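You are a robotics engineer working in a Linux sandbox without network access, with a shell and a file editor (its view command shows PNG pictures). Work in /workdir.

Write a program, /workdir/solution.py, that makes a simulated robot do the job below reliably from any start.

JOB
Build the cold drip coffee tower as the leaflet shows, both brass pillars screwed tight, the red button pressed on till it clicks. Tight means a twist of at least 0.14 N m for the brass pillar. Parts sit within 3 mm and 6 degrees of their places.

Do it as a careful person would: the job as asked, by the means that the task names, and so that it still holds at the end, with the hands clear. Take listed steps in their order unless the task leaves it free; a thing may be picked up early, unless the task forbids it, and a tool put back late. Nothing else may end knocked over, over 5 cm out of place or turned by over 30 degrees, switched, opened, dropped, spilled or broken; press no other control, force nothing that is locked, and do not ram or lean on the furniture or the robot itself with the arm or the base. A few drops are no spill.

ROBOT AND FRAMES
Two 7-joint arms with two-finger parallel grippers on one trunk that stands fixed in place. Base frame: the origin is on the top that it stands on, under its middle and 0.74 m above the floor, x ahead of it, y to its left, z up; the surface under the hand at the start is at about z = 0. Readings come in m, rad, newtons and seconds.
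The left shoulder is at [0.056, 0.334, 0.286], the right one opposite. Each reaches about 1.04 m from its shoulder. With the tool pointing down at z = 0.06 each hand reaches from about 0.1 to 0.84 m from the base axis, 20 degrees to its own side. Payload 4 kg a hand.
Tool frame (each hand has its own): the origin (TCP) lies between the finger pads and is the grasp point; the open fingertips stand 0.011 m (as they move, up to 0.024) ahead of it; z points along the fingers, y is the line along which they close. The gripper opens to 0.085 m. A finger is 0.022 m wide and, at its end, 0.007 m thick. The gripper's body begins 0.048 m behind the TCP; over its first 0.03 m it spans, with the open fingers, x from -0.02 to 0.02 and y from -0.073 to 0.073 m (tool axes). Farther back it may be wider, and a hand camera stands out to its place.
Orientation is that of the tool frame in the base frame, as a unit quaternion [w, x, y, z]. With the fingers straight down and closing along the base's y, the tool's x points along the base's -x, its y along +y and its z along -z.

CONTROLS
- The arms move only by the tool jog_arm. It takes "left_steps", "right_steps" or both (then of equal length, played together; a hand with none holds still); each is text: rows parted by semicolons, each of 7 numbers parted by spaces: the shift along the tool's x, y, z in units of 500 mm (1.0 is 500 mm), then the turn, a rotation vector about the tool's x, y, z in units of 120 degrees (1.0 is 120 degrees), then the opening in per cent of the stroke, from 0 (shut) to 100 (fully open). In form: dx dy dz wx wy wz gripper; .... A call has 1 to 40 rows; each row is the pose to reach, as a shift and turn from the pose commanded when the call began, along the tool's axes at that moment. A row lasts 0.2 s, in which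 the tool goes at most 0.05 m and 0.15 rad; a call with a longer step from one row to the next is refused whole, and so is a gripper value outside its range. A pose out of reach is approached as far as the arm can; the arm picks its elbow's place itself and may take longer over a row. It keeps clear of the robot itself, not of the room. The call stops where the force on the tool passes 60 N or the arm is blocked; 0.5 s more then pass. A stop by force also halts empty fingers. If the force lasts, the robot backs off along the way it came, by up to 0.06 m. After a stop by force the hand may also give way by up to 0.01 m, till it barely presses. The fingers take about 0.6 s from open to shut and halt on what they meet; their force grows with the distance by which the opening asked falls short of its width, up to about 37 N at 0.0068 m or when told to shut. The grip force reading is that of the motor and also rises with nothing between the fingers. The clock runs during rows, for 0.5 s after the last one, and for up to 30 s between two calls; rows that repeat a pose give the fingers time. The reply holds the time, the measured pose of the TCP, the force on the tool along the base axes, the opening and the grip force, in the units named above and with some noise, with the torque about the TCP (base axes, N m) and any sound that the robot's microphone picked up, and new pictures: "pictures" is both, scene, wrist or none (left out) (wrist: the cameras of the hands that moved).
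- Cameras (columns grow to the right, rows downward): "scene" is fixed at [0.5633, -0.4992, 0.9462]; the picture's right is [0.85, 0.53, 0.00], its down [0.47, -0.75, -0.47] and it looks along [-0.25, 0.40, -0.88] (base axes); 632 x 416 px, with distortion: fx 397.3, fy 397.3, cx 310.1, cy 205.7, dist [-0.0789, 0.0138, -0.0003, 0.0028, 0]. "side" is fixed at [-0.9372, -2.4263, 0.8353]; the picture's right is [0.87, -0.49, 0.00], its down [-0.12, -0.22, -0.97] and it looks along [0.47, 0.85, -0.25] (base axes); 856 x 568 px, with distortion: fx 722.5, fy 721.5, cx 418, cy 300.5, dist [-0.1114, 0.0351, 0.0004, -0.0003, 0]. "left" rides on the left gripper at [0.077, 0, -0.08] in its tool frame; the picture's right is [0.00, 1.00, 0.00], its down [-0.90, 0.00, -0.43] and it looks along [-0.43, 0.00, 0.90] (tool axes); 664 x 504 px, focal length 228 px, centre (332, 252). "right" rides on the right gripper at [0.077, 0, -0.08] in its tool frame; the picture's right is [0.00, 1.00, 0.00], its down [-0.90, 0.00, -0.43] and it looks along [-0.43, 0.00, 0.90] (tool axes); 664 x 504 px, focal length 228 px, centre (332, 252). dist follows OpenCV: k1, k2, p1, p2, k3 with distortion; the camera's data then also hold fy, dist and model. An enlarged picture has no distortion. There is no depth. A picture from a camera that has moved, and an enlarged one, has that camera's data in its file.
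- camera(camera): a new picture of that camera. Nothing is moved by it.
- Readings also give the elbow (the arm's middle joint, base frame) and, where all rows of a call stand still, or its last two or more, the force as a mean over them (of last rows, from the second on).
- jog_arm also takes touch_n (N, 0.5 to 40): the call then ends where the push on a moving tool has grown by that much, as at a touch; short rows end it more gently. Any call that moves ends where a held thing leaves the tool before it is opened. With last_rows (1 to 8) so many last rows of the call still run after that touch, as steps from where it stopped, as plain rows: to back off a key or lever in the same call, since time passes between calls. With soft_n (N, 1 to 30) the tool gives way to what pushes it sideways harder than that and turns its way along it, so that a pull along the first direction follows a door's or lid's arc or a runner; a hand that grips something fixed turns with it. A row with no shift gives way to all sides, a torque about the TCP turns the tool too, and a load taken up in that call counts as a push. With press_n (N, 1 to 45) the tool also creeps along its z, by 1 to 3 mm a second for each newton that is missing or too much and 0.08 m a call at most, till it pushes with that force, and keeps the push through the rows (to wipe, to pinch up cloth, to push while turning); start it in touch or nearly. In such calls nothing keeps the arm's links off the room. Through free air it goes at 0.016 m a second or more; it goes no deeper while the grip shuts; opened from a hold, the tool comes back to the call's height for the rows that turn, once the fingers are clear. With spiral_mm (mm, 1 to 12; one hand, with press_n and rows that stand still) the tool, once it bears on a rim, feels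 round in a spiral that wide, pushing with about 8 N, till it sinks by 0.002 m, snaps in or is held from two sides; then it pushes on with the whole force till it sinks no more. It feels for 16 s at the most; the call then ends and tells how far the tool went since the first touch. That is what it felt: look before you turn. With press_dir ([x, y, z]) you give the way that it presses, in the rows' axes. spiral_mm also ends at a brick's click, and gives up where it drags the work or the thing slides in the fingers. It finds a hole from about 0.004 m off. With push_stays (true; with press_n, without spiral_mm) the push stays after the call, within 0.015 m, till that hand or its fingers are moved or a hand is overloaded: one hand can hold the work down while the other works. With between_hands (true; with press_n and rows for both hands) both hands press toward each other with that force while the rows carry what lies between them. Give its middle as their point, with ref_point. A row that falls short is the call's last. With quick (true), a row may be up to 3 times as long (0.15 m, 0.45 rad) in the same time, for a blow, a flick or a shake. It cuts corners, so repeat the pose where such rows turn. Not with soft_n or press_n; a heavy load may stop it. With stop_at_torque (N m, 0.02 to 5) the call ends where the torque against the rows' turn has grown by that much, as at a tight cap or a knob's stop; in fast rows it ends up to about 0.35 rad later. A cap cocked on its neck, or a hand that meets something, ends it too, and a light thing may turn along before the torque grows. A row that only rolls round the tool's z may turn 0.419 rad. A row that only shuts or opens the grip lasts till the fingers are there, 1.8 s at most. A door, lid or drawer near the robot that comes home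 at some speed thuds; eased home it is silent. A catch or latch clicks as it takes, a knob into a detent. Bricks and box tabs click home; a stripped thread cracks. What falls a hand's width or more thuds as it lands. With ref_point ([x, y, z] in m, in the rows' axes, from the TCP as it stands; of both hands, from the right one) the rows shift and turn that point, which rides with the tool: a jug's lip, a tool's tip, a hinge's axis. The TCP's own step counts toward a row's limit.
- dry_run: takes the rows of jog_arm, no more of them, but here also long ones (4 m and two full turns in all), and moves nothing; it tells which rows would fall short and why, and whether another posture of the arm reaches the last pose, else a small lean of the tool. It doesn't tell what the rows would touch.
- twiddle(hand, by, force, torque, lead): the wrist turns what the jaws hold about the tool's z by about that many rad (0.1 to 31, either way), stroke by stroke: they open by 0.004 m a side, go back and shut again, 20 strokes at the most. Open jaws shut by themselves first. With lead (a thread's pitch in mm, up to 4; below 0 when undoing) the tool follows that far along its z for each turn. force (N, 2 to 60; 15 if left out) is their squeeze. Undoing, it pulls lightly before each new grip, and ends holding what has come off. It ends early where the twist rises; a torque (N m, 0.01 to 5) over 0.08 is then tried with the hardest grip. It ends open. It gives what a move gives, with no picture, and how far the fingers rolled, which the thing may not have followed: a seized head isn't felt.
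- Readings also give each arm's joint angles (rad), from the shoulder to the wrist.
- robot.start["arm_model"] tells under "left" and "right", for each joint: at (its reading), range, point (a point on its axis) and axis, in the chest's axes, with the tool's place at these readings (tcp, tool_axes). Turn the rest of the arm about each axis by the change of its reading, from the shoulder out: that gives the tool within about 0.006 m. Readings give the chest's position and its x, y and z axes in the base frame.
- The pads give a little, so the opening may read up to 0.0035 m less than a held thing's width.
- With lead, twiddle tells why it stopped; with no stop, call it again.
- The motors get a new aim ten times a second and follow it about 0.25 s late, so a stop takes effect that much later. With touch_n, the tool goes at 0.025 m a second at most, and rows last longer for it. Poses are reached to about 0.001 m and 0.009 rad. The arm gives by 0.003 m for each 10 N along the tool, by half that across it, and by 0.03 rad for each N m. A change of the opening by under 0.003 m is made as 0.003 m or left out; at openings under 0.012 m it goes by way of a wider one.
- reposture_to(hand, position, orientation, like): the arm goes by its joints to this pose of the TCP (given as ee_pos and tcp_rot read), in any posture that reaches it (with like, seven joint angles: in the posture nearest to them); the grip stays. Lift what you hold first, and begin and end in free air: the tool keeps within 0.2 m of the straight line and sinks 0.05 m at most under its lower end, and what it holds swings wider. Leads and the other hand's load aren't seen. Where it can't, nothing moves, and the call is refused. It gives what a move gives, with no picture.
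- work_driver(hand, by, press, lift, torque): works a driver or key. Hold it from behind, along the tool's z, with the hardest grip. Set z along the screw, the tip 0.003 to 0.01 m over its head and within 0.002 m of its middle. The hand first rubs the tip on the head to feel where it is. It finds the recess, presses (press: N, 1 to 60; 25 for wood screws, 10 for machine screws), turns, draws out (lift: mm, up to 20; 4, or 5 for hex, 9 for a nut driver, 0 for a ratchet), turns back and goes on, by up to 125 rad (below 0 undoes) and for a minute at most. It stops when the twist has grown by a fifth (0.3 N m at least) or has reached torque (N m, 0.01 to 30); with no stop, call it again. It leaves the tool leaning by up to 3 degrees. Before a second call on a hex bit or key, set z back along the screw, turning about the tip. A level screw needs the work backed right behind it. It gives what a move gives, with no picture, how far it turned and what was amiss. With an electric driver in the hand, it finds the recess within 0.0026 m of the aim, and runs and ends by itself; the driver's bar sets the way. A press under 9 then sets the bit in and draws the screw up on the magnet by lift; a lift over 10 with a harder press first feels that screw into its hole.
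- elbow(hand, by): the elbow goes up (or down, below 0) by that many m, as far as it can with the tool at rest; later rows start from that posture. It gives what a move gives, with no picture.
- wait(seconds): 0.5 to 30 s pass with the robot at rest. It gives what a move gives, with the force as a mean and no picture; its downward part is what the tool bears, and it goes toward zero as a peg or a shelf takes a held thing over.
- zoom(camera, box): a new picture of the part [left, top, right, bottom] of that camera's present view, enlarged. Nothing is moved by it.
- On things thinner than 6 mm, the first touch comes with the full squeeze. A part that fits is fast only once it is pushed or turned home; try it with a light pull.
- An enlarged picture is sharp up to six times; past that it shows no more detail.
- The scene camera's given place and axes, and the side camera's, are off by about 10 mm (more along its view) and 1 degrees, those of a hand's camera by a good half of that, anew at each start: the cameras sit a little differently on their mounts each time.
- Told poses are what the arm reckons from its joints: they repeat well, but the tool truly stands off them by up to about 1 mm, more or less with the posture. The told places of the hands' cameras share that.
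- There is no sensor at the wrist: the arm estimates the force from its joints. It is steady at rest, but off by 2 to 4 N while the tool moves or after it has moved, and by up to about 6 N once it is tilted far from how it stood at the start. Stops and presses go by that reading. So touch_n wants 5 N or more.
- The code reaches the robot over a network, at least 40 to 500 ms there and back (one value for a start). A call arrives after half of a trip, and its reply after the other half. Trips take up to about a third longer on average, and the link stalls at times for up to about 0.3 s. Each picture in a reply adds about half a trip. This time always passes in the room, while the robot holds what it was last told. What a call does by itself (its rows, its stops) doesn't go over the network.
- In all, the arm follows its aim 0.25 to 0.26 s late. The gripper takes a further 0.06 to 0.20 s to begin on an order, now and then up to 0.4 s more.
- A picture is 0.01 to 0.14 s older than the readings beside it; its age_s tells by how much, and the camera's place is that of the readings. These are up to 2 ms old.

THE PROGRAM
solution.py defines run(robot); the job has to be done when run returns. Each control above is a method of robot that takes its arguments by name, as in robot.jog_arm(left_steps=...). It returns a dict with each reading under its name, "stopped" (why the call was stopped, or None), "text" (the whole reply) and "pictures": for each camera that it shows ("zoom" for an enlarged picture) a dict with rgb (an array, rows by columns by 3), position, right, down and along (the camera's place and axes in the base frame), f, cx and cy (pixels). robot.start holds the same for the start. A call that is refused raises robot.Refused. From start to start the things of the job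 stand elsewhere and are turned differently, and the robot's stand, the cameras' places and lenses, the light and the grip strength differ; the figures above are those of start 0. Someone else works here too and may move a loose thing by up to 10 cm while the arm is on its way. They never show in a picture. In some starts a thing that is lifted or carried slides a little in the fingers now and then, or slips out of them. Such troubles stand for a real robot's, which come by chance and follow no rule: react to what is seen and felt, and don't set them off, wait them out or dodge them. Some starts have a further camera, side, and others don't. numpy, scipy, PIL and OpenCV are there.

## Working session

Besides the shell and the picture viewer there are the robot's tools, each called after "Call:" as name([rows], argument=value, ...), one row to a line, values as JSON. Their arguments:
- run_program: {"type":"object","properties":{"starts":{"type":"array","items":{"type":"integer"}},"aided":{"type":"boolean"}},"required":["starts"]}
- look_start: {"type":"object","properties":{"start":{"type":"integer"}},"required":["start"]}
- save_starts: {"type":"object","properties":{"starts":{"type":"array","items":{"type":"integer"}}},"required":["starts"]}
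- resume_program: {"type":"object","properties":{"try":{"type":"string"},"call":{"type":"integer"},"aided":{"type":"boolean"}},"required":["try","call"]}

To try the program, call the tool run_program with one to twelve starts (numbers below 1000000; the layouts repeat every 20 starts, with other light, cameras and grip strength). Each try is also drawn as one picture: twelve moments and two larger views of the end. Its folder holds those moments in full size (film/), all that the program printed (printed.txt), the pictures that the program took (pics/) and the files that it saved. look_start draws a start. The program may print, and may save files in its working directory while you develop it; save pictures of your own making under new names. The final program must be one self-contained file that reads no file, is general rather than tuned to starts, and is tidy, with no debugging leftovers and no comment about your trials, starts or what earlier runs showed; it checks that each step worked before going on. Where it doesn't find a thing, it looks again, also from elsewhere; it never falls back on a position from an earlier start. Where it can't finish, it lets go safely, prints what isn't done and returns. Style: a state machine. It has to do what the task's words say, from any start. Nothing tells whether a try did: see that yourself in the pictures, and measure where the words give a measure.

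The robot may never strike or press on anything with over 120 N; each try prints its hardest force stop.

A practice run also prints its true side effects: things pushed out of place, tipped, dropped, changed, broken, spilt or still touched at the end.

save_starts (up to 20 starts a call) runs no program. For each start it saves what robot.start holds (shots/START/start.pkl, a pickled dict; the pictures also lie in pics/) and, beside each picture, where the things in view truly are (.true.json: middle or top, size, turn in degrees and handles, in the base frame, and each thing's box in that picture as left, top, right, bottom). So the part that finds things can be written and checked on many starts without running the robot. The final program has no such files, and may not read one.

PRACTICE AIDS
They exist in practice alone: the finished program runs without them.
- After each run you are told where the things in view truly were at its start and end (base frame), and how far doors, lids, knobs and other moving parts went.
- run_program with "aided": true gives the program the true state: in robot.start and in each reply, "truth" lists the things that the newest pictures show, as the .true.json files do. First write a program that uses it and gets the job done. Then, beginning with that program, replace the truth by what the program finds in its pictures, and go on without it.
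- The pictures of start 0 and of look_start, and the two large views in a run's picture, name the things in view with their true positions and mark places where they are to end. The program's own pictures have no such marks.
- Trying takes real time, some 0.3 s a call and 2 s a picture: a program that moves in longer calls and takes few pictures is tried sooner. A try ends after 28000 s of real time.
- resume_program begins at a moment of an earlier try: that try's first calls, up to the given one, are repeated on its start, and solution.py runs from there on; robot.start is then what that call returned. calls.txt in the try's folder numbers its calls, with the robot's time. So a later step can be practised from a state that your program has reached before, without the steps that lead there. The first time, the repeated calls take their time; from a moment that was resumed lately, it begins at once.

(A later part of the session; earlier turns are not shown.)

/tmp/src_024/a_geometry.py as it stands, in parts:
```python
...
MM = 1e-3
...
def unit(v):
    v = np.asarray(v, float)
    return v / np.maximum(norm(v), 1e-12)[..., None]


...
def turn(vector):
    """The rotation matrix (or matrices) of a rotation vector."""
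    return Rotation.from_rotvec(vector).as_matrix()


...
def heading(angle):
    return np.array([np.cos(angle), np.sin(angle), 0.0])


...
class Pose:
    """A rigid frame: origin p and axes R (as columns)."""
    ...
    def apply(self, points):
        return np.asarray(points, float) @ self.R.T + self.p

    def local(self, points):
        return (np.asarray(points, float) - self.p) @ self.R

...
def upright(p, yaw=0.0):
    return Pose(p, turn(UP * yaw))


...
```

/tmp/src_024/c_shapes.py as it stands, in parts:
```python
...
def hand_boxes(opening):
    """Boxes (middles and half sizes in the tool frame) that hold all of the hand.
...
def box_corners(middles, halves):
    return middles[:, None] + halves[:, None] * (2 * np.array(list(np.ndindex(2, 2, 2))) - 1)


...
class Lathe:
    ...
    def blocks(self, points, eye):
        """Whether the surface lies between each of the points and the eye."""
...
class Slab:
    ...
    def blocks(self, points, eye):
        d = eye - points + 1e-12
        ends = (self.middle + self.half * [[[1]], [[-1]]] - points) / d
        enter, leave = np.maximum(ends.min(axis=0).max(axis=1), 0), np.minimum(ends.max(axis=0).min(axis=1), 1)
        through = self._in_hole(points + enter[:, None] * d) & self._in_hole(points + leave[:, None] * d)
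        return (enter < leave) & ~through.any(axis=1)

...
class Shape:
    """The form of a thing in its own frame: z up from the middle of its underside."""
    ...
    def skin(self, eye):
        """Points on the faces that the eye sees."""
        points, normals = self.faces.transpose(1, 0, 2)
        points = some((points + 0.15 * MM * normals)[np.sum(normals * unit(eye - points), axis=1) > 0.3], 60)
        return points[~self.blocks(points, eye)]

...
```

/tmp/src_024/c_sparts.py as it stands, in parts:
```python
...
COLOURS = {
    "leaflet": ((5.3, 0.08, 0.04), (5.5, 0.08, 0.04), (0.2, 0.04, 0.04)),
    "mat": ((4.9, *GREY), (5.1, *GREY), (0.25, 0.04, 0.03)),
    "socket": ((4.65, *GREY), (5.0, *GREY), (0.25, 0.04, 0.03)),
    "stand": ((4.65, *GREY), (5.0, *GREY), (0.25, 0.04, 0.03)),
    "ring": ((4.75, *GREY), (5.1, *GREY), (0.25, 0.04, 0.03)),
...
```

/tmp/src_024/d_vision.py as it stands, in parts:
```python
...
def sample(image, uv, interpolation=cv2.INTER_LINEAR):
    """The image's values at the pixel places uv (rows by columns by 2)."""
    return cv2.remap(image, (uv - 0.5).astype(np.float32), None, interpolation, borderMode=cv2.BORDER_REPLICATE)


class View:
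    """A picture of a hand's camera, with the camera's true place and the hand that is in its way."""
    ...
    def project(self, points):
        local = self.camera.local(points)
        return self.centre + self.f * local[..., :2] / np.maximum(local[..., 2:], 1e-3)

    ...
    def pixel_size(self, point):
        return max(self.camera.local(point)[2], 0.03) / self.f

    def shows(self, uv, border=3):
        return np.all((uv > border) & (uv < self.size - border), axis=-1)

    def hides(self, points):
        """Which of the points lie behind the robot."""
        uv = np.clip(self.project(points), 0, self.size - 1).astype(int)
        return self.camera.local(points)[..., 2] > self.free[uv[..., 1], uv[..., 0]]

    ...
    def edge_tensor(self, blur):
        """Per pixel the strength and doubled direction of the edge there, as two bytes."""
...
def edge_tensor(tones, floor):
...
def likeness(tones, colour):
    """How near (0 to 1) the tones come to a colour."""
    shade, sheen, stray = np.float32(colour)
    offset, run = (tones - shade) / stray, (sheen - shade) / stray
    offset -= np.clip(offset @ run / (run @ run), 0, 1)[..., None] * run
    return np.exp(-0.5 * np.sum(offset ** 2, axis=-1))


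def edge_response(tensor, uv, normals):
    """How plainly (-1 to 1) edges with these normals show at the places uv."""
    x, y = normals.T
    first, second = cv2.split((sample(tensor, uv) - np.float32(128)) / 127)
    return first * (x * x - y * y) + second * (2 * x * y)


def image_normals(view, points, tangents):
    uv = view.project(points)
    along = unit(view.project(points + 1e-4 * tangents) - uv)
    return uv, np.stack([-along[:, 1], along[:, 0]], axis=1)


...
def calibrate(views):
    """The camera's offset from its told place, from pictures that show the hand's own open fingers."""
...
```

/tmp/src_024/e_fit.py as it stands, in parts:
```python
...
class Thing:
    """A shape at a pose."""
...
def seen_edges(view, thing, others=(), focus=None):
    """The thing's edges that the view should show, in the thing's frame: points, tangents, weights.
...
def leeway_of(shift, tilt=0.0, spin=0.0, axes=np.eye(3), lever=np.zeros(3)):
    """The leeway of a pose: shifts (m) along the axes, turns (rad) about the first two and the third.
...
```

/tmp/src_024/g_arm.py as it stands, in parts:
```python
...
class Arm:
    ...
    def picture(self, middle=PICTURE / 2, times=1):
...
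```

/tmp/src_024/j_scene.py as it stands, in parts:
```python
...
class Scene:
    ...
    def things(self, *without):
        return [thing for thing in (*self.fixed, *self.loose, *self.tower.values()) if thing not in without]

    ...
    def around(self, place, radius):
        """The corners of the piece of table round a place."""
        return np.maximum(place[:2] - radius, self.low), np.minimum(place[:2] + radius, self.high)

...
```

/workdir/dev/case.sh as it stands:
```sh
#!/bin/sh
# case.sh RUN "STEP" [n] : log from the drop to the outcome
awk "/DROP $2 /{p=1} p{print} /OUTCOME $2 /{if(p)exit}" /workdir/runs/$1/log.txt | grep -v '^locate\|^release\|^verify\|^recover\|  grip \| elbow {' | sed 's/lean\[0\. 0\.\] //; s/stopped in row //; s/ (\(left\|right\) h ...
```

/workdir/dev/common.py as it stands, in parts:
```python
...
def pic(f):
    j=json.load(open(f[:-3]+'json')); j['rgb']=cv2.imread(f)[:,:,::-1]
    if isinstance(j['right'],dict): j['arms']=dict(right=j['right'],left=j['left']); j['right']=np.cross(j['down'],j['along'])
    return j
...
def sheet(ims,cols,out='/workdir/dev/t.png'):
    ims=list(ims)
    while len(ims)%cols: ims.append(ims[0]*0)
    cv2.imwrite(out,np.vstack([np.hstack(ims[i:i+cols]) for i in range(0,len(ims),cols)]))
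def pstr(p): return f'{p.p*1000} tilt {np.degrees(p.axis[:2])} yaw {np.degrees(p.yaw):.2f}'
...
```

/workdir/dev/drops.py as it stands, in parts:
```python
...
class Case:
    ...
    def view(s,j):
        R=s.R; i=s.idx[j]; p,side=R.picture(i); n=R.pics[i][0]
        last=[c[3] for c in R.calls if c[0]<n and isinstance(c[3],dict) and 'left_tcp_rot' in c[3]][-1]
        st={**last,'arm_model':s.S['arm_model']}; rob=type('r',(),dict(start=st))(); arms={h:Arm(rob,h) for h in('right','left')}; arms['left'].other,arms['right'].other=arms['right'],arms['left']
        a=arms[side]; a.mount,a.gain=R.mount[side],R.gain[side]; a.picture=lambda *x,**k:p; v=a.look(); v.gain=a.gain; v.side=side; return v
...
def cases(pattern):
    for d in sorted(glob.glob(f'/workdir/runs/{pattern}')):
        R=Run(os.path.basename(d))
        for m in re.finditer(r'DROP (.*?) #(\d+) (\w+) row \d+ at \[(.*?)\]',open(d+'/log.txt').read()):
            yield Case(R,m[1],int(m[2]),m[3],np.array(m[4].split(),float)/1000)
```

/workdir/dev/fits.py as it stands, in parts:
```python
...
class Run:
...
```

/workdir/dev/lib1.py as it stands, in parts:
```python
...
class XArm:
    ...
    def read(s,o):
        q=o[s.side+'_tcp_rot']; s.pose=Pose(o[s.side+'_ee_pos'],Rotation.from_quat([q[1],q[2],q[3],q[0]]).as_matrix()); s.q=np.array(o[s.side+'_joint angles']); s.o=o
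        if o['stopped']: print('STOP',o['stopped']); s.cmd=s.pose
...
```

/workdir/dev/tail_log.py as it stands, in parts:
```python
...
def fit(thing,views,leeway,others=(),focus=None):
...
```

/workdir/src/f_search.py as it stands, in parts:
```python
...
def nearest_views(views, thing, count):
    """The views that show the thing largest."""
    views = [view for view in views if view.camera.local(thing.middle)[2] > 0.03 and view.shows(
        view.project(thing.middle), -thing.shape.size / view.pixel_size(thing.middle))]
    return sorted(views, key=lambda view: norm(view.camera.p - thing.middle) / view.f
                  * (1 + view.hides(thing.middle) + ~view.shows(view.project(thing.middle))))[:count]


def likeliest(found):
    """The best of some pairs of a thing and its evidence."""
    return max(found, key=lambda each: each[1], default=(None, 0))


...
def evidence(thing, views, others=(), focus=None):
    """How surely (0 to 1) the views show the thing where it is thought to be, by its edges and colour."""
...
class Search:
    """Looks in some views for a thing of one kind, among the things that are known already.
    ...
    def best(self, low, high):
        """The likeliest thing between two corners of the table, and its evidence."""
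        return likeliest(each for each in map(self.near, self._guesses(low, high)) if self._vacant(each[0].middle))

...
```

View /workdir/dev/t.png

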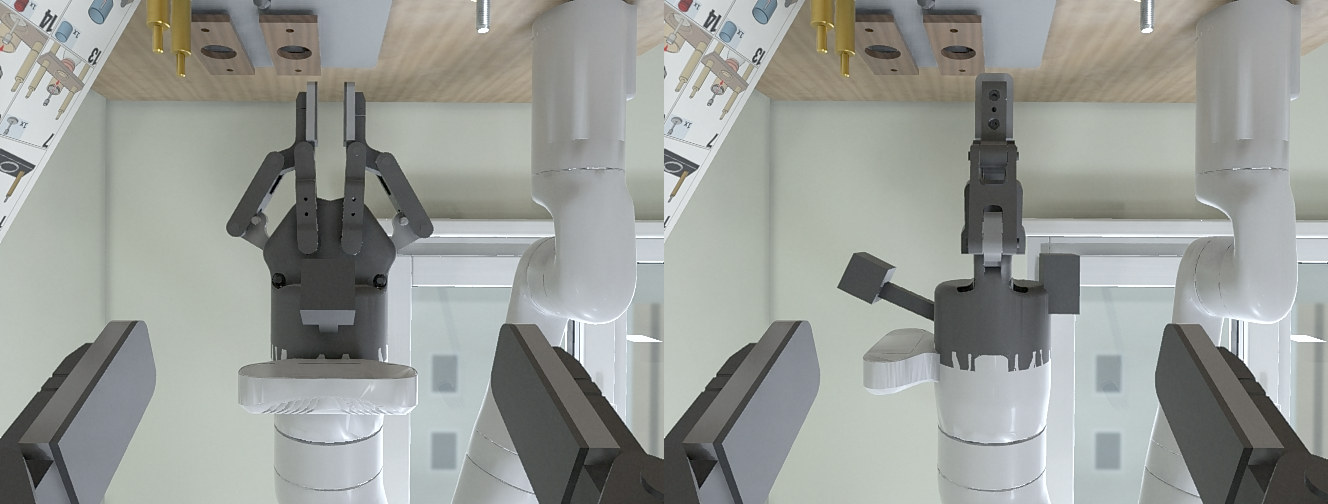

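```bash
cd /workdir && cat > /tmp/c3.py <<'EOF'
exec(open('/workdir/dev/drops.py').read())
out=[]
for run in ('026_start81','026_start82','026_start85','023_start70'):
    R=Run(run); best=[]
    for i,c in enumerate(R.pics):
        side=c[2]['camera']; o='left' if side=='right' else 'right'
        last=[k[3] for k in R.calls if k[0]<c[0] and isinstance(k[3],dict) and 'left_tcp_rot' in k[3]][-1]
        P=Pose(last[o+'_ee_pos'],Rotation.from_quat(np.roll(last[o+'_tcp_rot'],-1)).as_matrix())
        p=list(c[3]['pictures'].values())[0]; cam=Pose(p['position'],np.array([p['right'],p['down'],p['along']]).T)
        q=cam.local(P.apply([-.045,0,-.095])); uv=np.array([p['cx'],p['cy']])+p['f']*q[:2]/q[2]; e=unit(P.local(cam.p)-[0,0,-.095])
        if q[2]>.1 and 60<uv[0]<600 and 50<uv[1]<400: best.append((e,p['f']/q[2],i,P,uv,last[o+'_grip_width']))
    for key in (lambda b:-b[0][0]*min(b[1],1500),lambda b:(abs(b[0][1])-abs(b[0][0]))*min(b[1],1500)):
        if not best: continue
        e,s,i,P,uv,w=max(best,key=key); p,side=R.picture(i); v=View(p,R.mount[side]); print(run,i,side,e,s)
        k=2200/s; im=(255*(p['rgb'][:,:,::-1]/255.)**.55).astype(np.uint8); uv=v.project(P.apply([-.02,0,-.095])); M=np.array([[k,0,200-k*uv[0]],[0,k,200-k*uv[1]]]); im=cv2.warpAffine(im,M,(400,400),flags=cv2.INTER_CUBIC)
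        for q in v.project(P.apply(box_corners(np.array([[-.042,0,-.0965]]),np.array([[.013,.02,.0185]]))[0])): cv2.circle(im,tuple(int(x) for x in M@[*(q-.5),1]),2,(0,255,0),-1)
        out.append(im)
sheet(out,4)
EOF
python3 /tmp/c3.py
```

```text
026_start85 343 left [-0.888 -0.064  0.456] 947.4490797014261
026_start85 343 left [-0.888 -0.064  0.456] 947.4490797014261
```

View /workdir/dev/t.png

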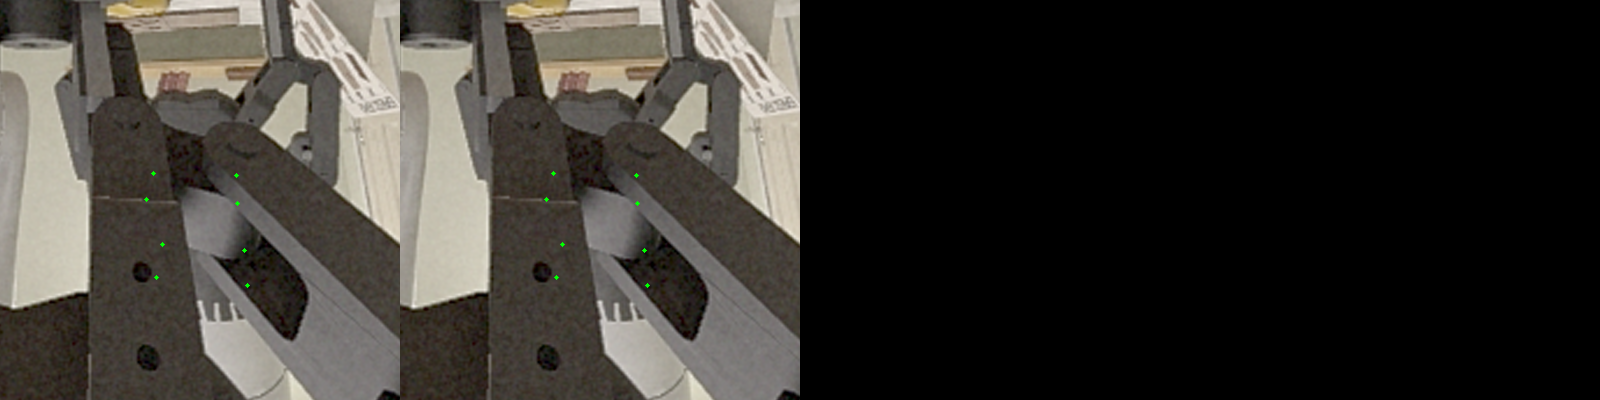

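```bash
cd /workdir && cat > /tmp/c3.py <<'EOF'
exec(open('/workdir/dev/common.py').read())
m=calibrate([View(pic('runs/008_start3/pics/000_right.png')),View(pic('runs/008_start3/cal_right.png'))])[0]
ims=[]
for n in ('hand90b','hand180b','hand180'):
    p=pic(f'runs/008_start3/{n}.png'); L=p['arms']['left']; P=Pose(L['p'],np.array(L['R'])); v=View(p,m)
    k=2.2; im=(255*(p['rgb'][:,:,::-1]/255.)**.5).astype(np.uint8); uv=v.project(P.apply([0,0,-.085])); M=np.array([[k,0,270-k*uv[0]],[0,k,300-k*uv[1]]]); im=cv2.warpAffine(im,M,(540,600),flags=cv2.INTER_CUBIC)
    mid,half=hand_boxes(L['w']); mid=np.vstack([mid[8:],[-.042,0,-.0965]]); half=np.vstack([half[8:],[.013,.02,.0185]])
    for i,c in enumerate(box_corners(mid,half)):
        q=(np.c_[v.project(P.apply(c))-.5,np.ones(8)]@M.T).astype(np.int32); cv2.polylines(im,[cv2.convexHull(q)],True,(0,255,0) if i<5 else (0,0,255),1)
    ims.append(im)
sheet(ims,3)
EOF
python3 /tmp/c3.py
```

```text
(no output)
```

View /workdir/dev/t.png

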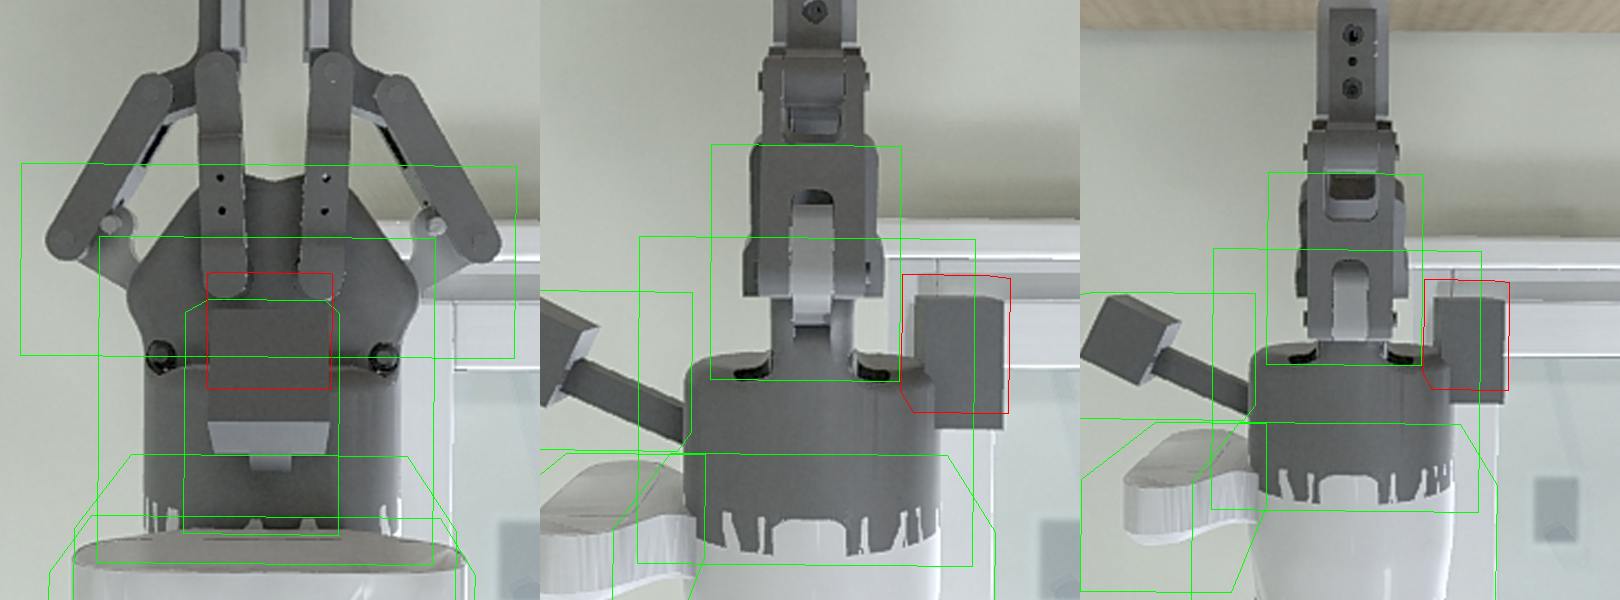

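```bash
cd /workdir && for c in "90 upper deck 34" "86 collar - 40" "86 second pillar 40"; do set -- $c; n="$2 $3"; [ "$3" = "-" ] && n=$2; echo "##### $c"; sh dev/case.sh 026_start$1 "$n" $4; done
```

```text
##### 90 upper deck 34
 DROP upper deck #458 carry row 7 at [331.8 258.8 255. ]
 !! Slip the deck slipped out of the fingers
search upper deck left #460 t923.5
 TRUTH [((235, 26, 104), 0, 155.0), ((354, 302, 17), 9, -100.0)]
 search deck 0.67 deck[352.9 301.8 14.2] lean[-3.1 0.2] yaw 79.8 [4s]
== approach upper deck left #466 t925.0
 plan left yaw -100 open 84 q [-2.25 -0.27 -2.09 2.25 -0.38 0.73 -0.98]
 fit#469 refind deck[353.3 302. 13.9] lean[-3.3 0.6] yaw 79.8 d[ 0.4 0.2 -0.2] tool-d[0.2 0.4 0.2] ev[0.67]
 near 0.67 deck[353.3 302. 13.8] lean[-3.1 0.2] yaw 79.8
pick upper deck left #469 t932.6
 fit#471 measure_part deck[353.7 302.3 13.4] lean[-3.4 1. ] yaw 79.6 d[ 0.4 0.4 -0.4] tool-d[0.5 0.3 0.4] ev[0.55]
 #475 t940.0 jog_arm {'touch_n': 12} p[352.1 302.4 29.8] F[-1.8, -0.3, -0.7] w85.2 g0.1 
 !! Trouble the fingers closed to 54 mm, not on it
== approach upper deck left #478 t945.2
 plan right yaw -100 open 84 q [ 0.97 1.08 -0.68 0.71 0.65 1.49 -0.01]
 TRUTH [((235, 26, 104), 0, 155.0), ((348, 304, 17), 9, -100.0)]
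 fit#485 refind deck[348.5 304.5 13.3] lean[-4. 0.5] yaw 80.1 d[-5.2 2.2 -0.1] tool-d[ 1.2 -5.5 -0.3] ev[0.71]
 near 0.72 deck[348.2 304.6 13.2] lean[-3.4 0.9] yaw 80.4
pick upper deck right #485 t967.6
 fit#487 measure_part deck[348.6 303.3 10.6] lean[-3.7 0.9] yaw 80.2 d[ 0.3 -1.3 0.3] tool-d[-1.2 0.6 -0.3] ev[0.55]
 #489 t972.9 jog_arm {'touch_n': 12} p[342.3 273.8 29.9] F[1.9, -1.1, 0.4] w85.2 g0.0 
carry upper deck right #491 t976.0
 load#492 deck[348.6 303.6 50.7] lean[-3.7 0.9] yaw 80.2 tool-d[0. 0. 0.] 0.3:[0.58] 0.1:[0.56] -8.3:[0.11]
 yaw 155 q [ 0.96 0.44 -0.43 1.51 0.19 1.23 -1.85] grip 60.5
align upper deck right #494 t988.9
 load#495 deck[232.3 92.5 233.8] lean[-0.1 -0.1] yaw -24.6 tool-d[0. 0. 0.] 0.2:[0.48] -0.2:[0.44] -8.6:[0.17]
 fit#496 track_tower deck[234.2 25.4 100. ] yaw 155.4 d[-0.1 -0.1 0. ] tool-d[-0. 0.2 -0. ] ev[0.09]
 search deck 0.30 deck[234.7 25.2 99.7] yaw 155.4 [1s]
carry upper deck right #498 t988.9
 load#499 deck[232.3 92.5 233.8] lean[-0.1 -0.1] yaw -24.6 tool-d[0. 0. 0.] 0.3:[0.48] -0.1:[0.44] -8.3:[0.18]
 yaw 156 q [ 0.88 0.16 -0.46 1.88 0.08 1.12 -1.8 ] grip 60.5
align upper deck right #500 t993.8
 load#501 deck[182.8 -17.7 234.7] lean[-0.1 -0.1] yaw -24.4 tool-d[0. 0. 0.] 0.3:[0.51] -0.1:[0.48] -8.6:[0.1]
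 fit#502 track_tower deck[234.9 25.6 99.7] yaw 155.4 d[0.2 0.4 0. ] tool-d[ 0. -0.5 -0. ] ev[0.13]
##### 86 collar - 40
 DROP collar #134 carry row 11 at [244. 155.7 184.2]
 !! Slip the collar slipped out of the fingers
search collar right #136 t249.2
 TRUTH [((282, 240, 21), 164, -99.0)]
 search collar 0.68 collar[280.2 240.3 7.6] lean[5.2 0.5] [3s]
== approach collar right #141 t249.2
 plan left yaw -154 open 70 q [ 0.4 0.16 0.09 2.27 -0.07 0.8 -0.71]
 fit#145 refind collar[280.5 239.7 9.5] lean[5.2 0.6] d[ 0.3 -0.6 -0. ] tool-d[0. 0.6 0. ] ev[0.57]
 near 0.57 collar[281.9 242.3 12.2] lean[ 3.6 -13.9]
pick collar left #145 t263.4
 fit#147 measure_part collar[280.3 239.9 9.5] lean[5.1 0.6] d[-0.2 0.2 0. ] tool-d[-0.1 -0.2 0. ] ev[0.48]
 #149 t269.3 jog_arm {'touch_n': 12} p[282.9 240.2 36.7] F[-1.0, 0.4, 0.0] w70.4 g0.1 
 !! Slip the collar slipped out of the fingers
search collar left #153 t274.3
 TRUTH [((283, 238, 21), 164, -101.0)]
 search collar 0.72 collar[280.5 237.9 6.2] lean[ 3. -1.8] [2s]
== approach collar left #158 t274.3
 plan left yaw -160 open 70 q [ 0.46 0.15 0.07 2.29 -0. 0.77 -0.74]
 fit#161 refind collar[281.6 238.3 9. ] lean[ 2.9 -1.7] d[ 1.1 0.4 -0.1] tool-d[ 1.2 -0. 0. ] ev[0.67]
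 near 0.76 collar[281.9 238. 7.9] lean[0. 0.]
pick collar left #161 t283.5
 fit#163 measure_part collar[282.4 238.2 7.9] d[ 0.5 0.2 -0.1] tool-d[ 0.5 -0.1 0.1] ev[0.56]
 #165 t289.0 jog_arm {'touch_n': 12} p[282.7 238.7 34.9] F[-0.9, -0.5, -0.3] w70.4 g0.1 
 !! Trouble the fingers closed to 42 mm, not on it
== approach collar left #168 t293.5
 plan right yaw 110 open 70 q [ 1.19 0.84 -0.02 1.05 0.02 1.25 -2.43]
 TRUTH [((284, 239, 21), 163, -99.0)]
 fit#172 refind collar[283. 239.2 8. ] d[0.6 0.9 0. ] tool-d[-0.7 -0.9 -0. ] ev[0.7]
 near 0.70 collar[283.1 239.2 7.9] lean[0. 0.]
pick collar right #172 t303.1
 fit#174 measure_part collar[282.7 239.2 8. ] d[-0.3 -0. 0. ] tool-d[-0.1 0.3 -0. ] ev[0.6]
 #176 t308.5 jog_arm {'touch_n': 12} p[282.7 238.6 34.7] F[-0.5, 0.3, -0.1] w70.4 g0.0 
 #177 t311.2 jog_arm {} p[282.4 239.7 37.6] F[-0.5, 0.0, 0.5] w41.9 g2.2 1: the held thing left the tool; the commanded pose is now the measured one
carry collar right #178 t312.6
 load#179 collar[282.1 238.8 47.9] lean[-0.1 -0.2] tool-d[0. 0. 0.] -0.6:[0.34] -2.2:[0.35]
 yaw 130 q [ 1.13 0.61 -0.13 1.42 0.08 1.13 -2.15] grip 41.9
align collar right #180 t318.3
 load#181 collar[244.5 155.4 151.4] lean[-0.1 0.2] tool-d[-0. 0. 3.8] -0.1:[0.12] -3.8:[0.19] SLID
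 fit#182 track_tower base[282.1 109.1 -0.1] yaw 155.9 d[-0. -0.1 0.4] tool-d[ 0.1 0.1 -0.4] ev[0.71]
 fit#183 measure_mate carafe[282.9 109.3 24.1] d[ 0.1 -0.1 -0. ] tool-d[ 0.2 -0. 0. ] ev[0.66]
##### 86 second pillar 40
 DROP second pillar #305 carry row 7 at [248.6 188. 297.1]
 !! Slip the pillar slipped out of the fingers
search second pillar left #307 t601.7
 TRUTH [((293, 217, 51), 0, -100.0)]
 search pillar 0.42 pillar[293.8 217.7 4.1] lean[-0.6 0.2] [6s]
 near 0.50 pillar[294.3 218.7 1.5] lean[0.2 0.3]
== approach second pillar left #314 t603.5
 plan left yaw 80 open 42 q [-0.2 0.19 -0.73 2.28 0.19 0.72 1.09]
 fit#317 refind pillar[293.1 219.5 0.1] d[-1.2 0.8 0.1] tool-d[-0.6 1.3 -0.1] ev[0.5]
 near 0.52 pillar[293.2 220.1 0.2] lean[0. 0.]
pick second pillar left #317 t616.7
 fit#319 measure_part pillar[293.8 221.1 0.1] d[0.6 1. 0.1] tool-d[-1.1 -0.4 -0.1] ev[0.44]
 #321 t623.6 jog_arm {'touch_n': 12} p[294.3 221.2 54. ] F[-2.2, 0.7, 0.0] w41.6 g0.0 
carry second pillar left #323 t626.6
 load#324 pillar[293.8 220.8 40.6] lean[-0. 0.] tool-d[ 0. 0. -0.] 0.0:[0.28] -1.1:[0.25] -7.0:[0.12] -16.0:[0.07] -24.7:[0.08] -31.9:[0.11]
 yaw 80 q [-0.33 -0.24 -0.75 2.03 -0.17 1.3 1.39] grip 17.9
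align second pillar left #325 t629.8
 load#326 pillar[239. 191.3 244.2] lean[-0.1 -0.1] tool-d[ 0. -0. 0.] 0.1:[0.25] -1.1:[0.27] -7.4:[0.11] -16.7:[0.08] -25.0:[0.08] -31.5:[0.09]
 fit#327 track_tower deck[283. 108.6 99.8] yaw 156.0 d[0.6 0.2 0. ] tool-d[-0.3 -0.6 -0. ] ev[0.34]
 fit#328 measure_mate base[283.4 108.3 -0.2] yaw 156.1 d[ 0.4 -0.7 -0. ] tool-d[ 0.6 -0.6 0. ] ev[0.49]
 #332 t641.5 jog_arm {'touch_n': 7.0} p[230.6 131.8 182.1] F[-1.6, 2.0, -0.5] w17.9 g21.1 
 fit#334 side_view deck[282. 108.8 99.8] yaw 156.0 d[-1.1 0.3 -0. ] tool-d[-0.1 1.1 0. ] ev[0.75]
 load#334 pillar[230.5 131.4 128.6] lean[0. 0.2] tool-d[ 0.2 -0. -0.3] 0.3:[0.23, 0.2] 0.4:[0.23, 0.21] -0.3:[0.21, 0.17] -9.3:[0.09, 0.11] -13.9:[0.08, 0.1] -23.2:[0.08,
insert second pillar left #334 t641.5
 #335 t643.6 jog_arm {'touch_n': 12} p[230.6 131.6 177.2] F[-1.1, 1.6, -0.9] w17.9 g21.3 
 #336 t645.9 jog_arm {'touch_n': 7.0} p[230.3 132. 167.1] F[-3.0, 0.0, 1.1] w17.9 g21.8 7: TOUCH
 RESULT second pillar off [-0.2 0.2 5.8]
screw second pillar left #336 t645.9
 #337 t667.8 twiddle {'hand': 'left', 'by': 31, 'force': 20, 'torque': 0.2, 'lead': 1.5} p[230.2 131.5 164.6] F[-2.1, 0.6, 1.3] w0.0 g22.3 heard: thud | fingers rolled: 3
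 #338 t670.0 twiddle {'hand': 'left', 'by': 31, 'force': 20, 'torque': 0.2, 'lead': 1.5} p[230.2 131.5 164.6] F[-2.0, 0.6, 1.4] w0.0 g22.5 fingers rolled: 0.0 | strokes: 
 #339 t672.3 twiddle {'hand': 'left', 'by': 31, 'force': 20, 'torque': 0.2, 'lead': 1.5} p[230.2 131.5 164.6] F[-2.1, 0.6, 1.3] w0.0 g22.5 fingers rolled: 0.0 | strokes: 
 #340 t674.6 twiddle {'hand': 'left', 'by': 31, 'force': 20, 'torque': 0.2, 'lead': 1.5} p[230.2 131.5 164.6] F[-2.1, 0.6, 1.4] w0.0 g22.2 fingers rolled: 0.0 | strokes: 
 #341 t676.8 twiddle {'hand': 'left', 'by': 31, 'force': 20, 'torque': 0.2, 'lead': 1.5} p[230.2 131.5 164.6] F[-2.0, 0.6, 1.4] w0.0 g22.4 fingers rolled: 0.0 | strokes: 
 TRUTH [((261, 202, 20), 86, -45.0)]
 fit#346 side_view deck[282. 108.8 99.8] yaw 156.0 d[-1. 0.3 -0. ] tool-d[0.3 1. 0. ] ev[0.7]
 fit#346 inspect pillar[230.1 132.8 105.8] lean[-0. 1.1] d[-0.4 0.9 -2. ] tool-d[-0.6 0.7 2. ] ev[0.04, 0.0]
 fit#350 side_view deck[282. 108.8 99.8] yaw 156.0 d[-1.1 0.3 -0.1] tool-d[-0.8 0.8 0.1] ev[0.64]
 fit#350 inspect pillar[230.2 130.6 103.3] lean[-0.7 -0.5] d[-0.2 -1.2 -4.5] tool-d[1. 0.8 4.5] ev[0.04, 0.0]
 fit#350 inspect pillar[228.9 131.2 110.2] lean[ 1. -2.2] d[-1.5 -0.7 -0.7] tool-d[-0.2 1.7 0.7] ev[0.05, -0.01]
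 fit#350 inspect pillar[229.8 130.5 112.2] lean[ 0.2 -1.9] d[-0.6 -1.4 -5.6] tool-d[0.9 1.2 5.6] ev[0.04, -0.02]
```

```bash
cd /workdir && cat > /tmp/c4.py <<'EOF'
exec(open('/workdir/dev/drops.py').read())
C=[c for c in cases('026_start8[12359]') if c.kind in('carafe','chamber','tank') and c.true and c.true['tilt']>8 and c.true['centre'][0]>0]
ims=[]; rows=[]
for c in C:
    m=np.array(c.true['centre']); V=[c.view(j) for j in range(6)]; V=[v for v in V if v.shows(v.project(m),10) and not v.hides(m[None])[0]]
    th=Thing(c.kind,upright(m)); V=nearest_views(V,th,3); best=[]
    for a in np.radians(np.arange(0,360,5)):
        Rm=turn(heading(a)*np.radians(c.true['tilt'])); t=Thing(c.kind,Pose(m-Rm@th.shape.middle,Rm)); best.append((t,evidence(t,V,c.scene.things())))
    t,e=likeliest(best); t=fit(t,V,leeway_of(.002,.05),c.scene.things()); print(c,len(V),round(e,2),pstr(t.pose),[round(evidence(t,[v],c.scene.things()),2) for v in V],[round(v.pixel_size(m)*1e3,2) for v in V])
    v=V[0]; eye=t.pose.local(v.camera.p); sk=t.pose.apply(t.shape.skin(eye)); T=sample(v.tones,v.project(sk)[None])[0]; print('   tones',np.median(T,0),T.std(0),'like',likeness(T,COLOURS[c.kind]).mean())
    k=v.pixel_size(m)/.0003; uv=v.project(m); M=np.array([[k,0,160-k*uv[0]],[0,k,160-k*uv[1]]]); im=cv2.warpAffine((255*np.clip(v.rgb*v.gain/255,0,1)**.7).astype(np.uint8)[:,:,::-1],M,(320,320),flags=cv2.INTER_CUBIC); ims.append(im.copy())
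    p,_,w=seen_edges(v,t,c.scene.things())
    for q,ww in zip(v.project(t.pose.apply(p))-.5,w): cv2.circle(im,tuple(int(x) for x in M@[*q,1]),1,(0,255,0) if ww>.9 else (255,255,0) if ww>.4 else (255,0,255),-1)
    rows.append(im)
sheet(ims+rows,len(ims))
EOF
OMP_NUM_THREADS=1 python3 /tmp/c4.py
```

```text
81 tank carry at [ 195. -389.  320.] -> [ 265. -361.   37.] tilt 90 yaw 134.0 3 0.3 [ 281.756 -343.854   37.114] tilt [-40.514 -40.512] yaw -45.47 [np.float64(0.43), np.float64(0.42), np.float64(0.42)] [np.float64(0.22), np.float64(0.37), np.float64(0.46)]
   tones [ 4.878 -0.153 -0.106] [0.112 0.084 0.045] like 0.41896042
82 chamber carry at [128.  61. 324.] -> [240. 147.  24.] tilt 98 yaw -159.0 3 0.26 [251.865 170.62   26.547] tilt [-28.33  -49.183] yaw -34.53 [np.float64(0.31), np.float64(0.32), np.float64(0.32)] [np.float64(0.24), np.float64(0.37), np.float64(0.85)]
   tones [4.574 0.389 0.271] [0.077 0.042 0.04 ] like 0.8144965
83 carafe carry at [334.  43. 215.] -> [197.  -6.  28.] tilt 90 yaw -28.0 1 0.2 [178.885 -28.58   28.875] tilt [32.857 46.926] yaw -35.76 [np.float64(0.22)] [np.float64(0.94)]
   tones [5.248 0.071 0.062] [0.092 0.045 0.023] like 0.69196206
85 chamber carry at [309. -64. 205.] -> [348.   1.  25.] tilt 98 yaw 83.0 3 0.12 [344.65   26.719  28.652] tilt [  9.768 -55.871] yaw 11.43 [np.float64(0.13), np.float64(0.14), np.float64(0.14)] [np.float64(0.2), np.float64(0.36), np.float64(0.45)]
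   tones [4.521 0.379 0.231] [0.154 0.13  0.083] like 0.5719664
89 carafe carry at [280.  81. 192.] -> [124. 115.  28.] tilt 90 yaw -162.0 3 0.3 [131.053  88.942  26.912] tilt [-14.828  55.341] yaw 14.85 [np.float64(0.29), np.float64(0.3), np.float64(0.41)] [np.float64(0.21), np.float64(1.39), np.float64(1.43)]
   tones [5.265 0.063 0.047] [0.122 0.031 0.025] like 0.6926669
```

View /workdir/dev/t.png

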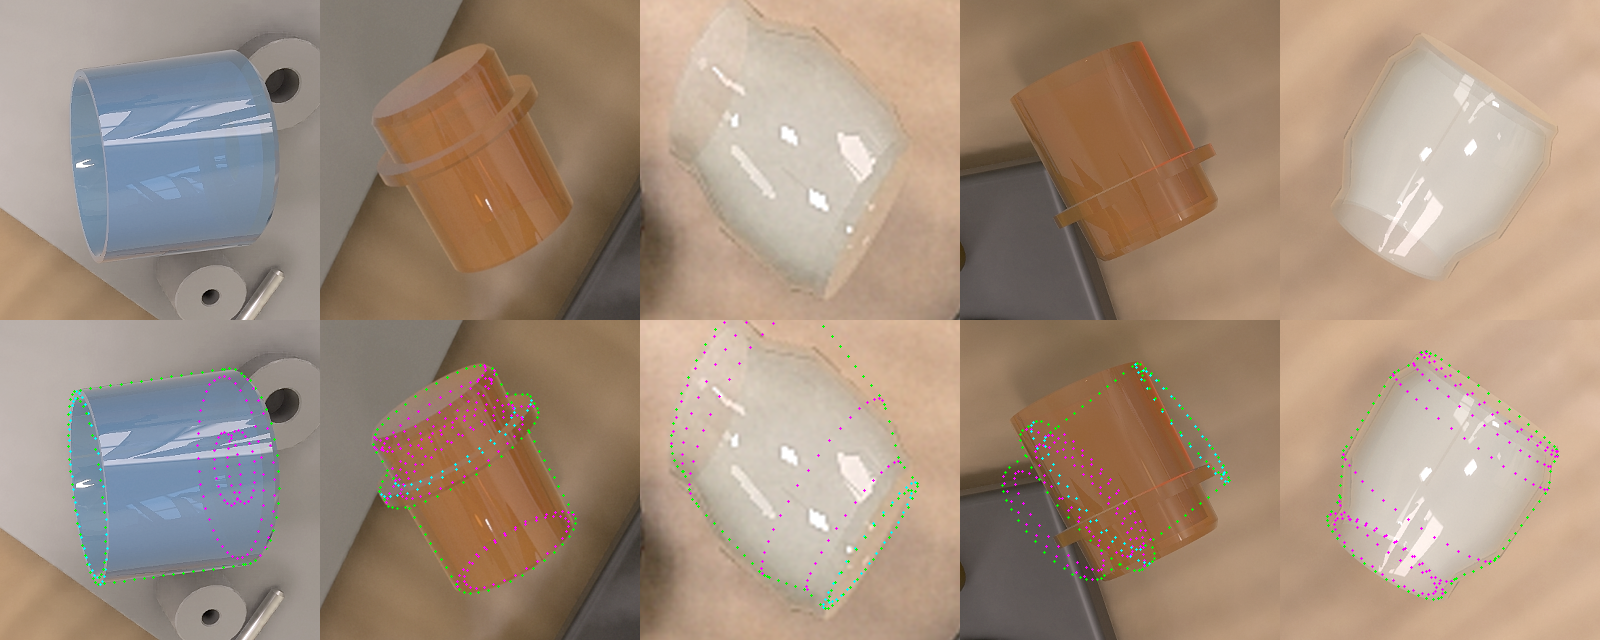

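```bash
cd /workdir && cat > /tmp/c5.py <<'EOF'
exec(open('/workdir/dev/drops.py').read())
C=[c for c in cases('026_start8[12359]') if c.kind in('carafe','chamber','tank') and c.true and c.true['tilt']>8 and c.true['centre'][0]>0]
ims=[]
_e=Shape.edges
def e2(s,eye):
    o=_e(s,eye); 
    if not s.clear: return o
    p,t,out,w=o; k=~s.blocks(p+.15*MM*out,eye); return [a[k] for a in o]
for c in C:
    m=np.array(c.true['centre']); V=[c.view(j) for j in range(4)]; print(c)
    for f in (_e,e2):
        Shape.edges=f; t0=time.time()
        t,e=Search(c.kind,V,c.scene.things(),True).best(*c.scene.around(c.at,.2))
        print('   ',round(e,2),(t.middle*1000).round(),np.degrees(t.pose.tilt).round(),pstr(t.pose),[round(float(evidence(t,[v],c.scene.things())),2) for v in V],round(time.time()-t0))
    v=nearest_views(V,t,1)[0]
    k=v.pixel_size(m)/.0003; uv=v.project(m); M=np.array([[k,0,160-k*uv[0]],[0,k,160-k*uv[1]]]); im=cv2.warpAffine((255*np.clip(v.rgb*v.gain/255,0,1)**.7).astype(np.uint8)[:,:,::-1],M,(320,320),flags=cv2.INTER_CUBIC)
    p,_,w=seen_edges(v,t,c.scene.things())
    for q,ww in zip(v.project(t.pose.apply(p))-.5,w): cv2.circle(im,tuple(int(x) for x in M@[*q,1]),1,(0,255,0) if ww>.9 else (255,255,0) if ww>.4 else (255,0,255),-1)
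    ims.append(im)
sheet(ims,len(ims))
EOF
OMP_NUM_THREADS=1 python3 /tmp/c5.py
```

```text
81 tank carry at [ 195. -389.  320.] -> [ 265. -361.   37.] tilt 90 yaw 134.0
    0.31 [ 265. -360.   38.] 90.0 [ 281.062 -343.541   37.81 ] tilt [-39.222 -41.766] yaw -43.32 [0.33, 0.32, 0.36, 0.15] 3
    0.34 [ 266. -360.   38.] 90.0 [ 281.398 -343.41    37.817] tilt [-39.222 -41.765] yaw -43.50 [0.35, 0.36, 0.38, 0.18] 3
82 chamber carry at [128.  61. 324.] -> [240. 147.  24.] tilt 98 yaw -159.0
    0.38 [239. 147.  25.] 99.0 [252.223 169.091  28.391] tilt [-29.604 -48.301] yaw -36.43 [0.18, 0.35, 0.4, 0.4] 4
    0.46 [239. 147.  24.] 99.0 [252.251 169.095  28.412] tilt [-29.63  -48.273] yaw -36.46 [0.22, 0.44, 0.49, 0.47] 4
83 carafe carry at [334.  43. 215.] -> [197.  -6.  28.] tilt 90 yaw -28.0
    0.29 [298. 182.  35.] 92.0 [325.848 183.831  36.585] tilt [-57.14   -3.575] yaw -112.30 [0.06, 0.0, 0.0, 0.32] 3
    0.29 [296. 181.  35.] 90.0 [268.262 182.814  35.263] tilt [57.183 -3.598] yaw 87.48 [0.08, 0.0, 0.0, 0.31] 4
85 chamber carry at [309. -64. 205.] -> [348.   1.  25.] tilt 98 yaw 83.0
    0.13 [344.  10.  29.] 29.0 [344.659  -2.964   6.511] tilt [-0.864 28.102] yaw -0.00 [0.12, 0.19, 0.12, 0.22] 5
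    0.21 [349.  -0.  26.] 32.0 [337.485   6.376   3.683] tilt [ 26.143 -14.829] yaw 4.03 [0.25, 0.3, 0.26, 0.02] 5
89 carafe carry at [280.  81. 192.] -> [124. 115.  28.] tilt 90 yaw -162.0
    0.31 [123. 115.  27.] 89.0 [133.177  89.332  27.029] tilt [-21.086  53.268] yaw 21.27 [0.08, 0.26, 0.18, 0.37] 7
    0.33 [123. 115.  27.] 89.0 [133.197  89.34   27.149] tilt [-21.089  53.27 ] yaw 21.37 [0.09, 0.31, 0.2, 0.37] 8
```

View /workdir/dev/t.png

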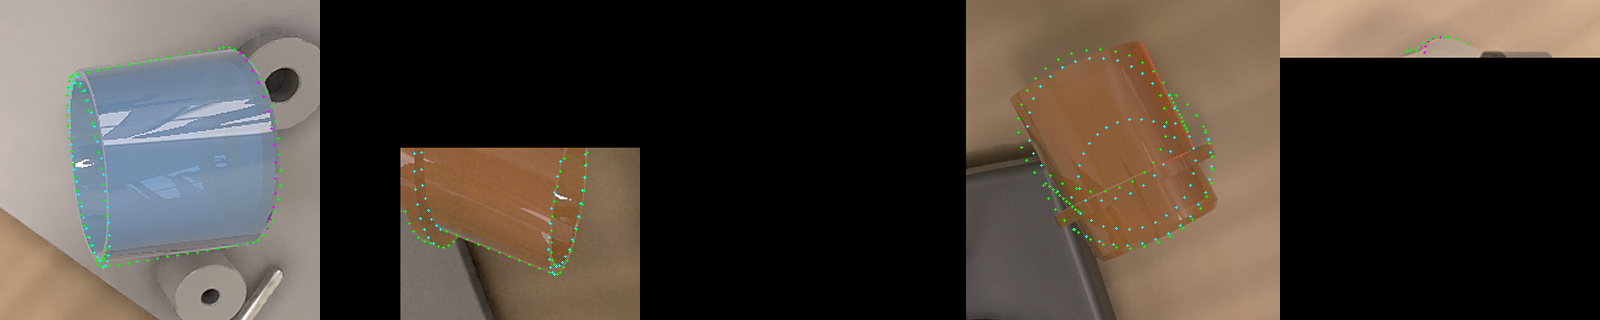

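```bash
cd /workdir && cat > /tmp/c6.py <<'EOF'
exec(open('/workdir/dev/drops.py').read())
C=[c for c in cases('026_start8[12359]') if c.kind in('carafe','chamber','tank') and c.true and c.true['tilt']>8 and c.true['centre'][0]>0]
AX={'81':(-.7,-.71),'82':(-.515,-.845),'83':(.88,-.47),'85':(.99,.05),'89':(-.37,.93)}
for c in C:
    m=np.array(c.true['centre']); th=Thing(c.kind,upright(m)); O=c.scene.things()
    V=[c.view(j) for j in range(14)]; V=nearest_views([v for v in V if v.shows(v.project(m),.03/v.pixel_size(m)) and not v.hides(m[None])[0]],th,3)
    best=[]
    for a in np.radians(np.arange(0,360,10)):
        Rm=turn(heading(a)*np.radians(c.true['tilt'])); t=Thing(c.kind,Pose(m-Rm@th.shape.middle,Rm)); t=fit(t,V[:2],leeway_of(.002,.06),O); best.append((t,evidence(t,V[:2],O)))
    t,e=likeliest(best); print(c,pstr(t.pose),(t.middle*1e3).round())
    pickle.dump((t.pose.p,t.pose.R),open(f'/tmp/cup{c.R.d[-2:]}.pkl','wb'))
    for v in V:
        p,tg,w=seen_edges(v,t,O); uv,n=image_normals(v,t.pose.apply(p),tg@t.pose.R.T); out=[]
        for bl in (.3,.6,1.):
            r=edge_response(v.edge_tensor(max(1,bl*MM/v.pixel_size(m))),uv[None],n)[0]; out.append([round(float(r[k].mean()),2) if k.any() else 0 for k in (w>.9,(w>.4)&(w<.9),w<.4)])
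        print('   px',round(v.pixel_size(m)*1e3,2),'grain',round(v.grain,4),'ev',round(evidence(t,[v],O),2),out,[int(k.sum()) for k in (w>.9,(w>.4)&(w<.9),w<.4)])
EOF
OMP_NUM_THREADS=1 python3 /tmp/c6.py
```

```text
81 tank carry at [ 195. -389.  320.] -> [ 265. -361.   37.] tilt 90 yaw 134.0 [ 282.873 -345.433   37.082] tilt [-43.891 -36.829] yaw -50.17 [ 265. -360.   37.]
   px 0.22 grain 0.003 ev 0.24 [[0.33, 0.21, 0.07], [0.45, 0.31, 0.07], [0.53, 0.41, 0.07]] [92, 40, 98]
   px 0.37 grain 0.0034 ev 0.26 [[0.37, 0.24, 0.06], [0.42, 0.28, 0.06], [0.51, 0.4, 0.08]] [92, 40, 98]
   px 0.46 grain 0.0037 ev 0.3 [[0.41, 0.3, 0.06], [0.46, 0.34, 0.07], [0.5, 0.38, 0.07]] [92, 40, 98]
82 chamber carry at [128.  61. 324.] -> [240. 147.  24.] tilt 98 yaw -159.0 [252.545 171.418  29.686] tilt [-28.758 -48.814] yaw -34.76 [239. 149.  26.]
   px 0.24 grain 0.0049 ev 0.41 [[0.58, 0.53, 0.04], [0.6, 0.56, 0.07], [0.61, 0.53, 0.06]] [94, 33, 187]
   px 0.37 grain 0.0055 ev 0.49 [[0.63, 0.41, 0.28], [0.65, 0.45, 0.31], [0.66, 0.52, 0.34]] [86, 31, 194]
   px 0.85 grain 0.0063 ev 0.08 [[0.13, -0.01, 0.05], [0.13, -0.01, 0.05], [0.13, -0.01, 0.05]] [103, 65, 123]
83 carafe carry at [334.  43. 215.] -> [197.  -6.  28.] tilt 90 yaw -28.0 [211.551  16.164  28.492] tilt [-28.648 -49.619] yaw -30.12 [198.  -8.  28.]
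   px 0.27 grain 0.0059 ev 0.26 [[0.36, 0, 0.02], [0.41, 0, 0.04], [0.47, 0, 0.03]] [89, 0, 148]
   px 0.31 grain 0.0059 ev 0.25 [[0.35, 0, 0.02], [0.42, 0, 0.03], [0.45, 0, 0.03]] [89, 0, 148]
   px 0.94 grain 0.0076 ev 0.25 [[0.34, 0, 0.01], [0.34, 0, 0.01], [0.34, 0, 0.01]] [89, 0, 148]
85 chamber carry at [309. -64. 205.] -> [348.   1.  25.] tilt 98 yaw 83.0 [323.507   0.848  28.499] tilt [56.645 -0.674] yaw -151.83 [349.   1.  25.]
   px 0.2 grain 0.0038 ev 0.47 [[0.55, 0, 0.22], [0.51, 0, 0.2], [0.39, 0, 0.06]] [138, 0, 159]
   px 0.36 grain 0.0036 ev 0.41 [[0.48, 0, 0.18], [0.47, 0, 0.16], [0.39, 0, 0.05]] [138, 0, 159]
   px 0.45 grain 0.0037 ev 0.37 [[0.44, 0, 0.15], [0.42, 0, 0.12], [0.4, 0, 0.08]] [138, 0, 159]
89 carafe carry at [280.  81. 192.] -> [124. 115.  28.] tilt 90 yaw -162.0 [133.055  89.281  28.474] tilt [-19.596  53.84 ] yaw 20.00 [123. 116.  28.]
   px 0.21 grain 0.0031 ev 0.31 [[0.41, 0, 0.07], [0.5, 0, 0.07], [0.54, 0, 0.04]] [87, 0, 148]
   px 1.39 grain 0.0063 ev 0.3 [[0.48, 0, -0.04], [0.48, 0, -0.04], [0.48, 0, -0.04]] [53, 0, 114]
   px 1.43 grain 0.0072 ev 0.35 [[0.41, 0.37, 0.07], [0.41, 0.37, 0.07], [0.41, 0.37, 0.07]] [101, 33, 88]
```

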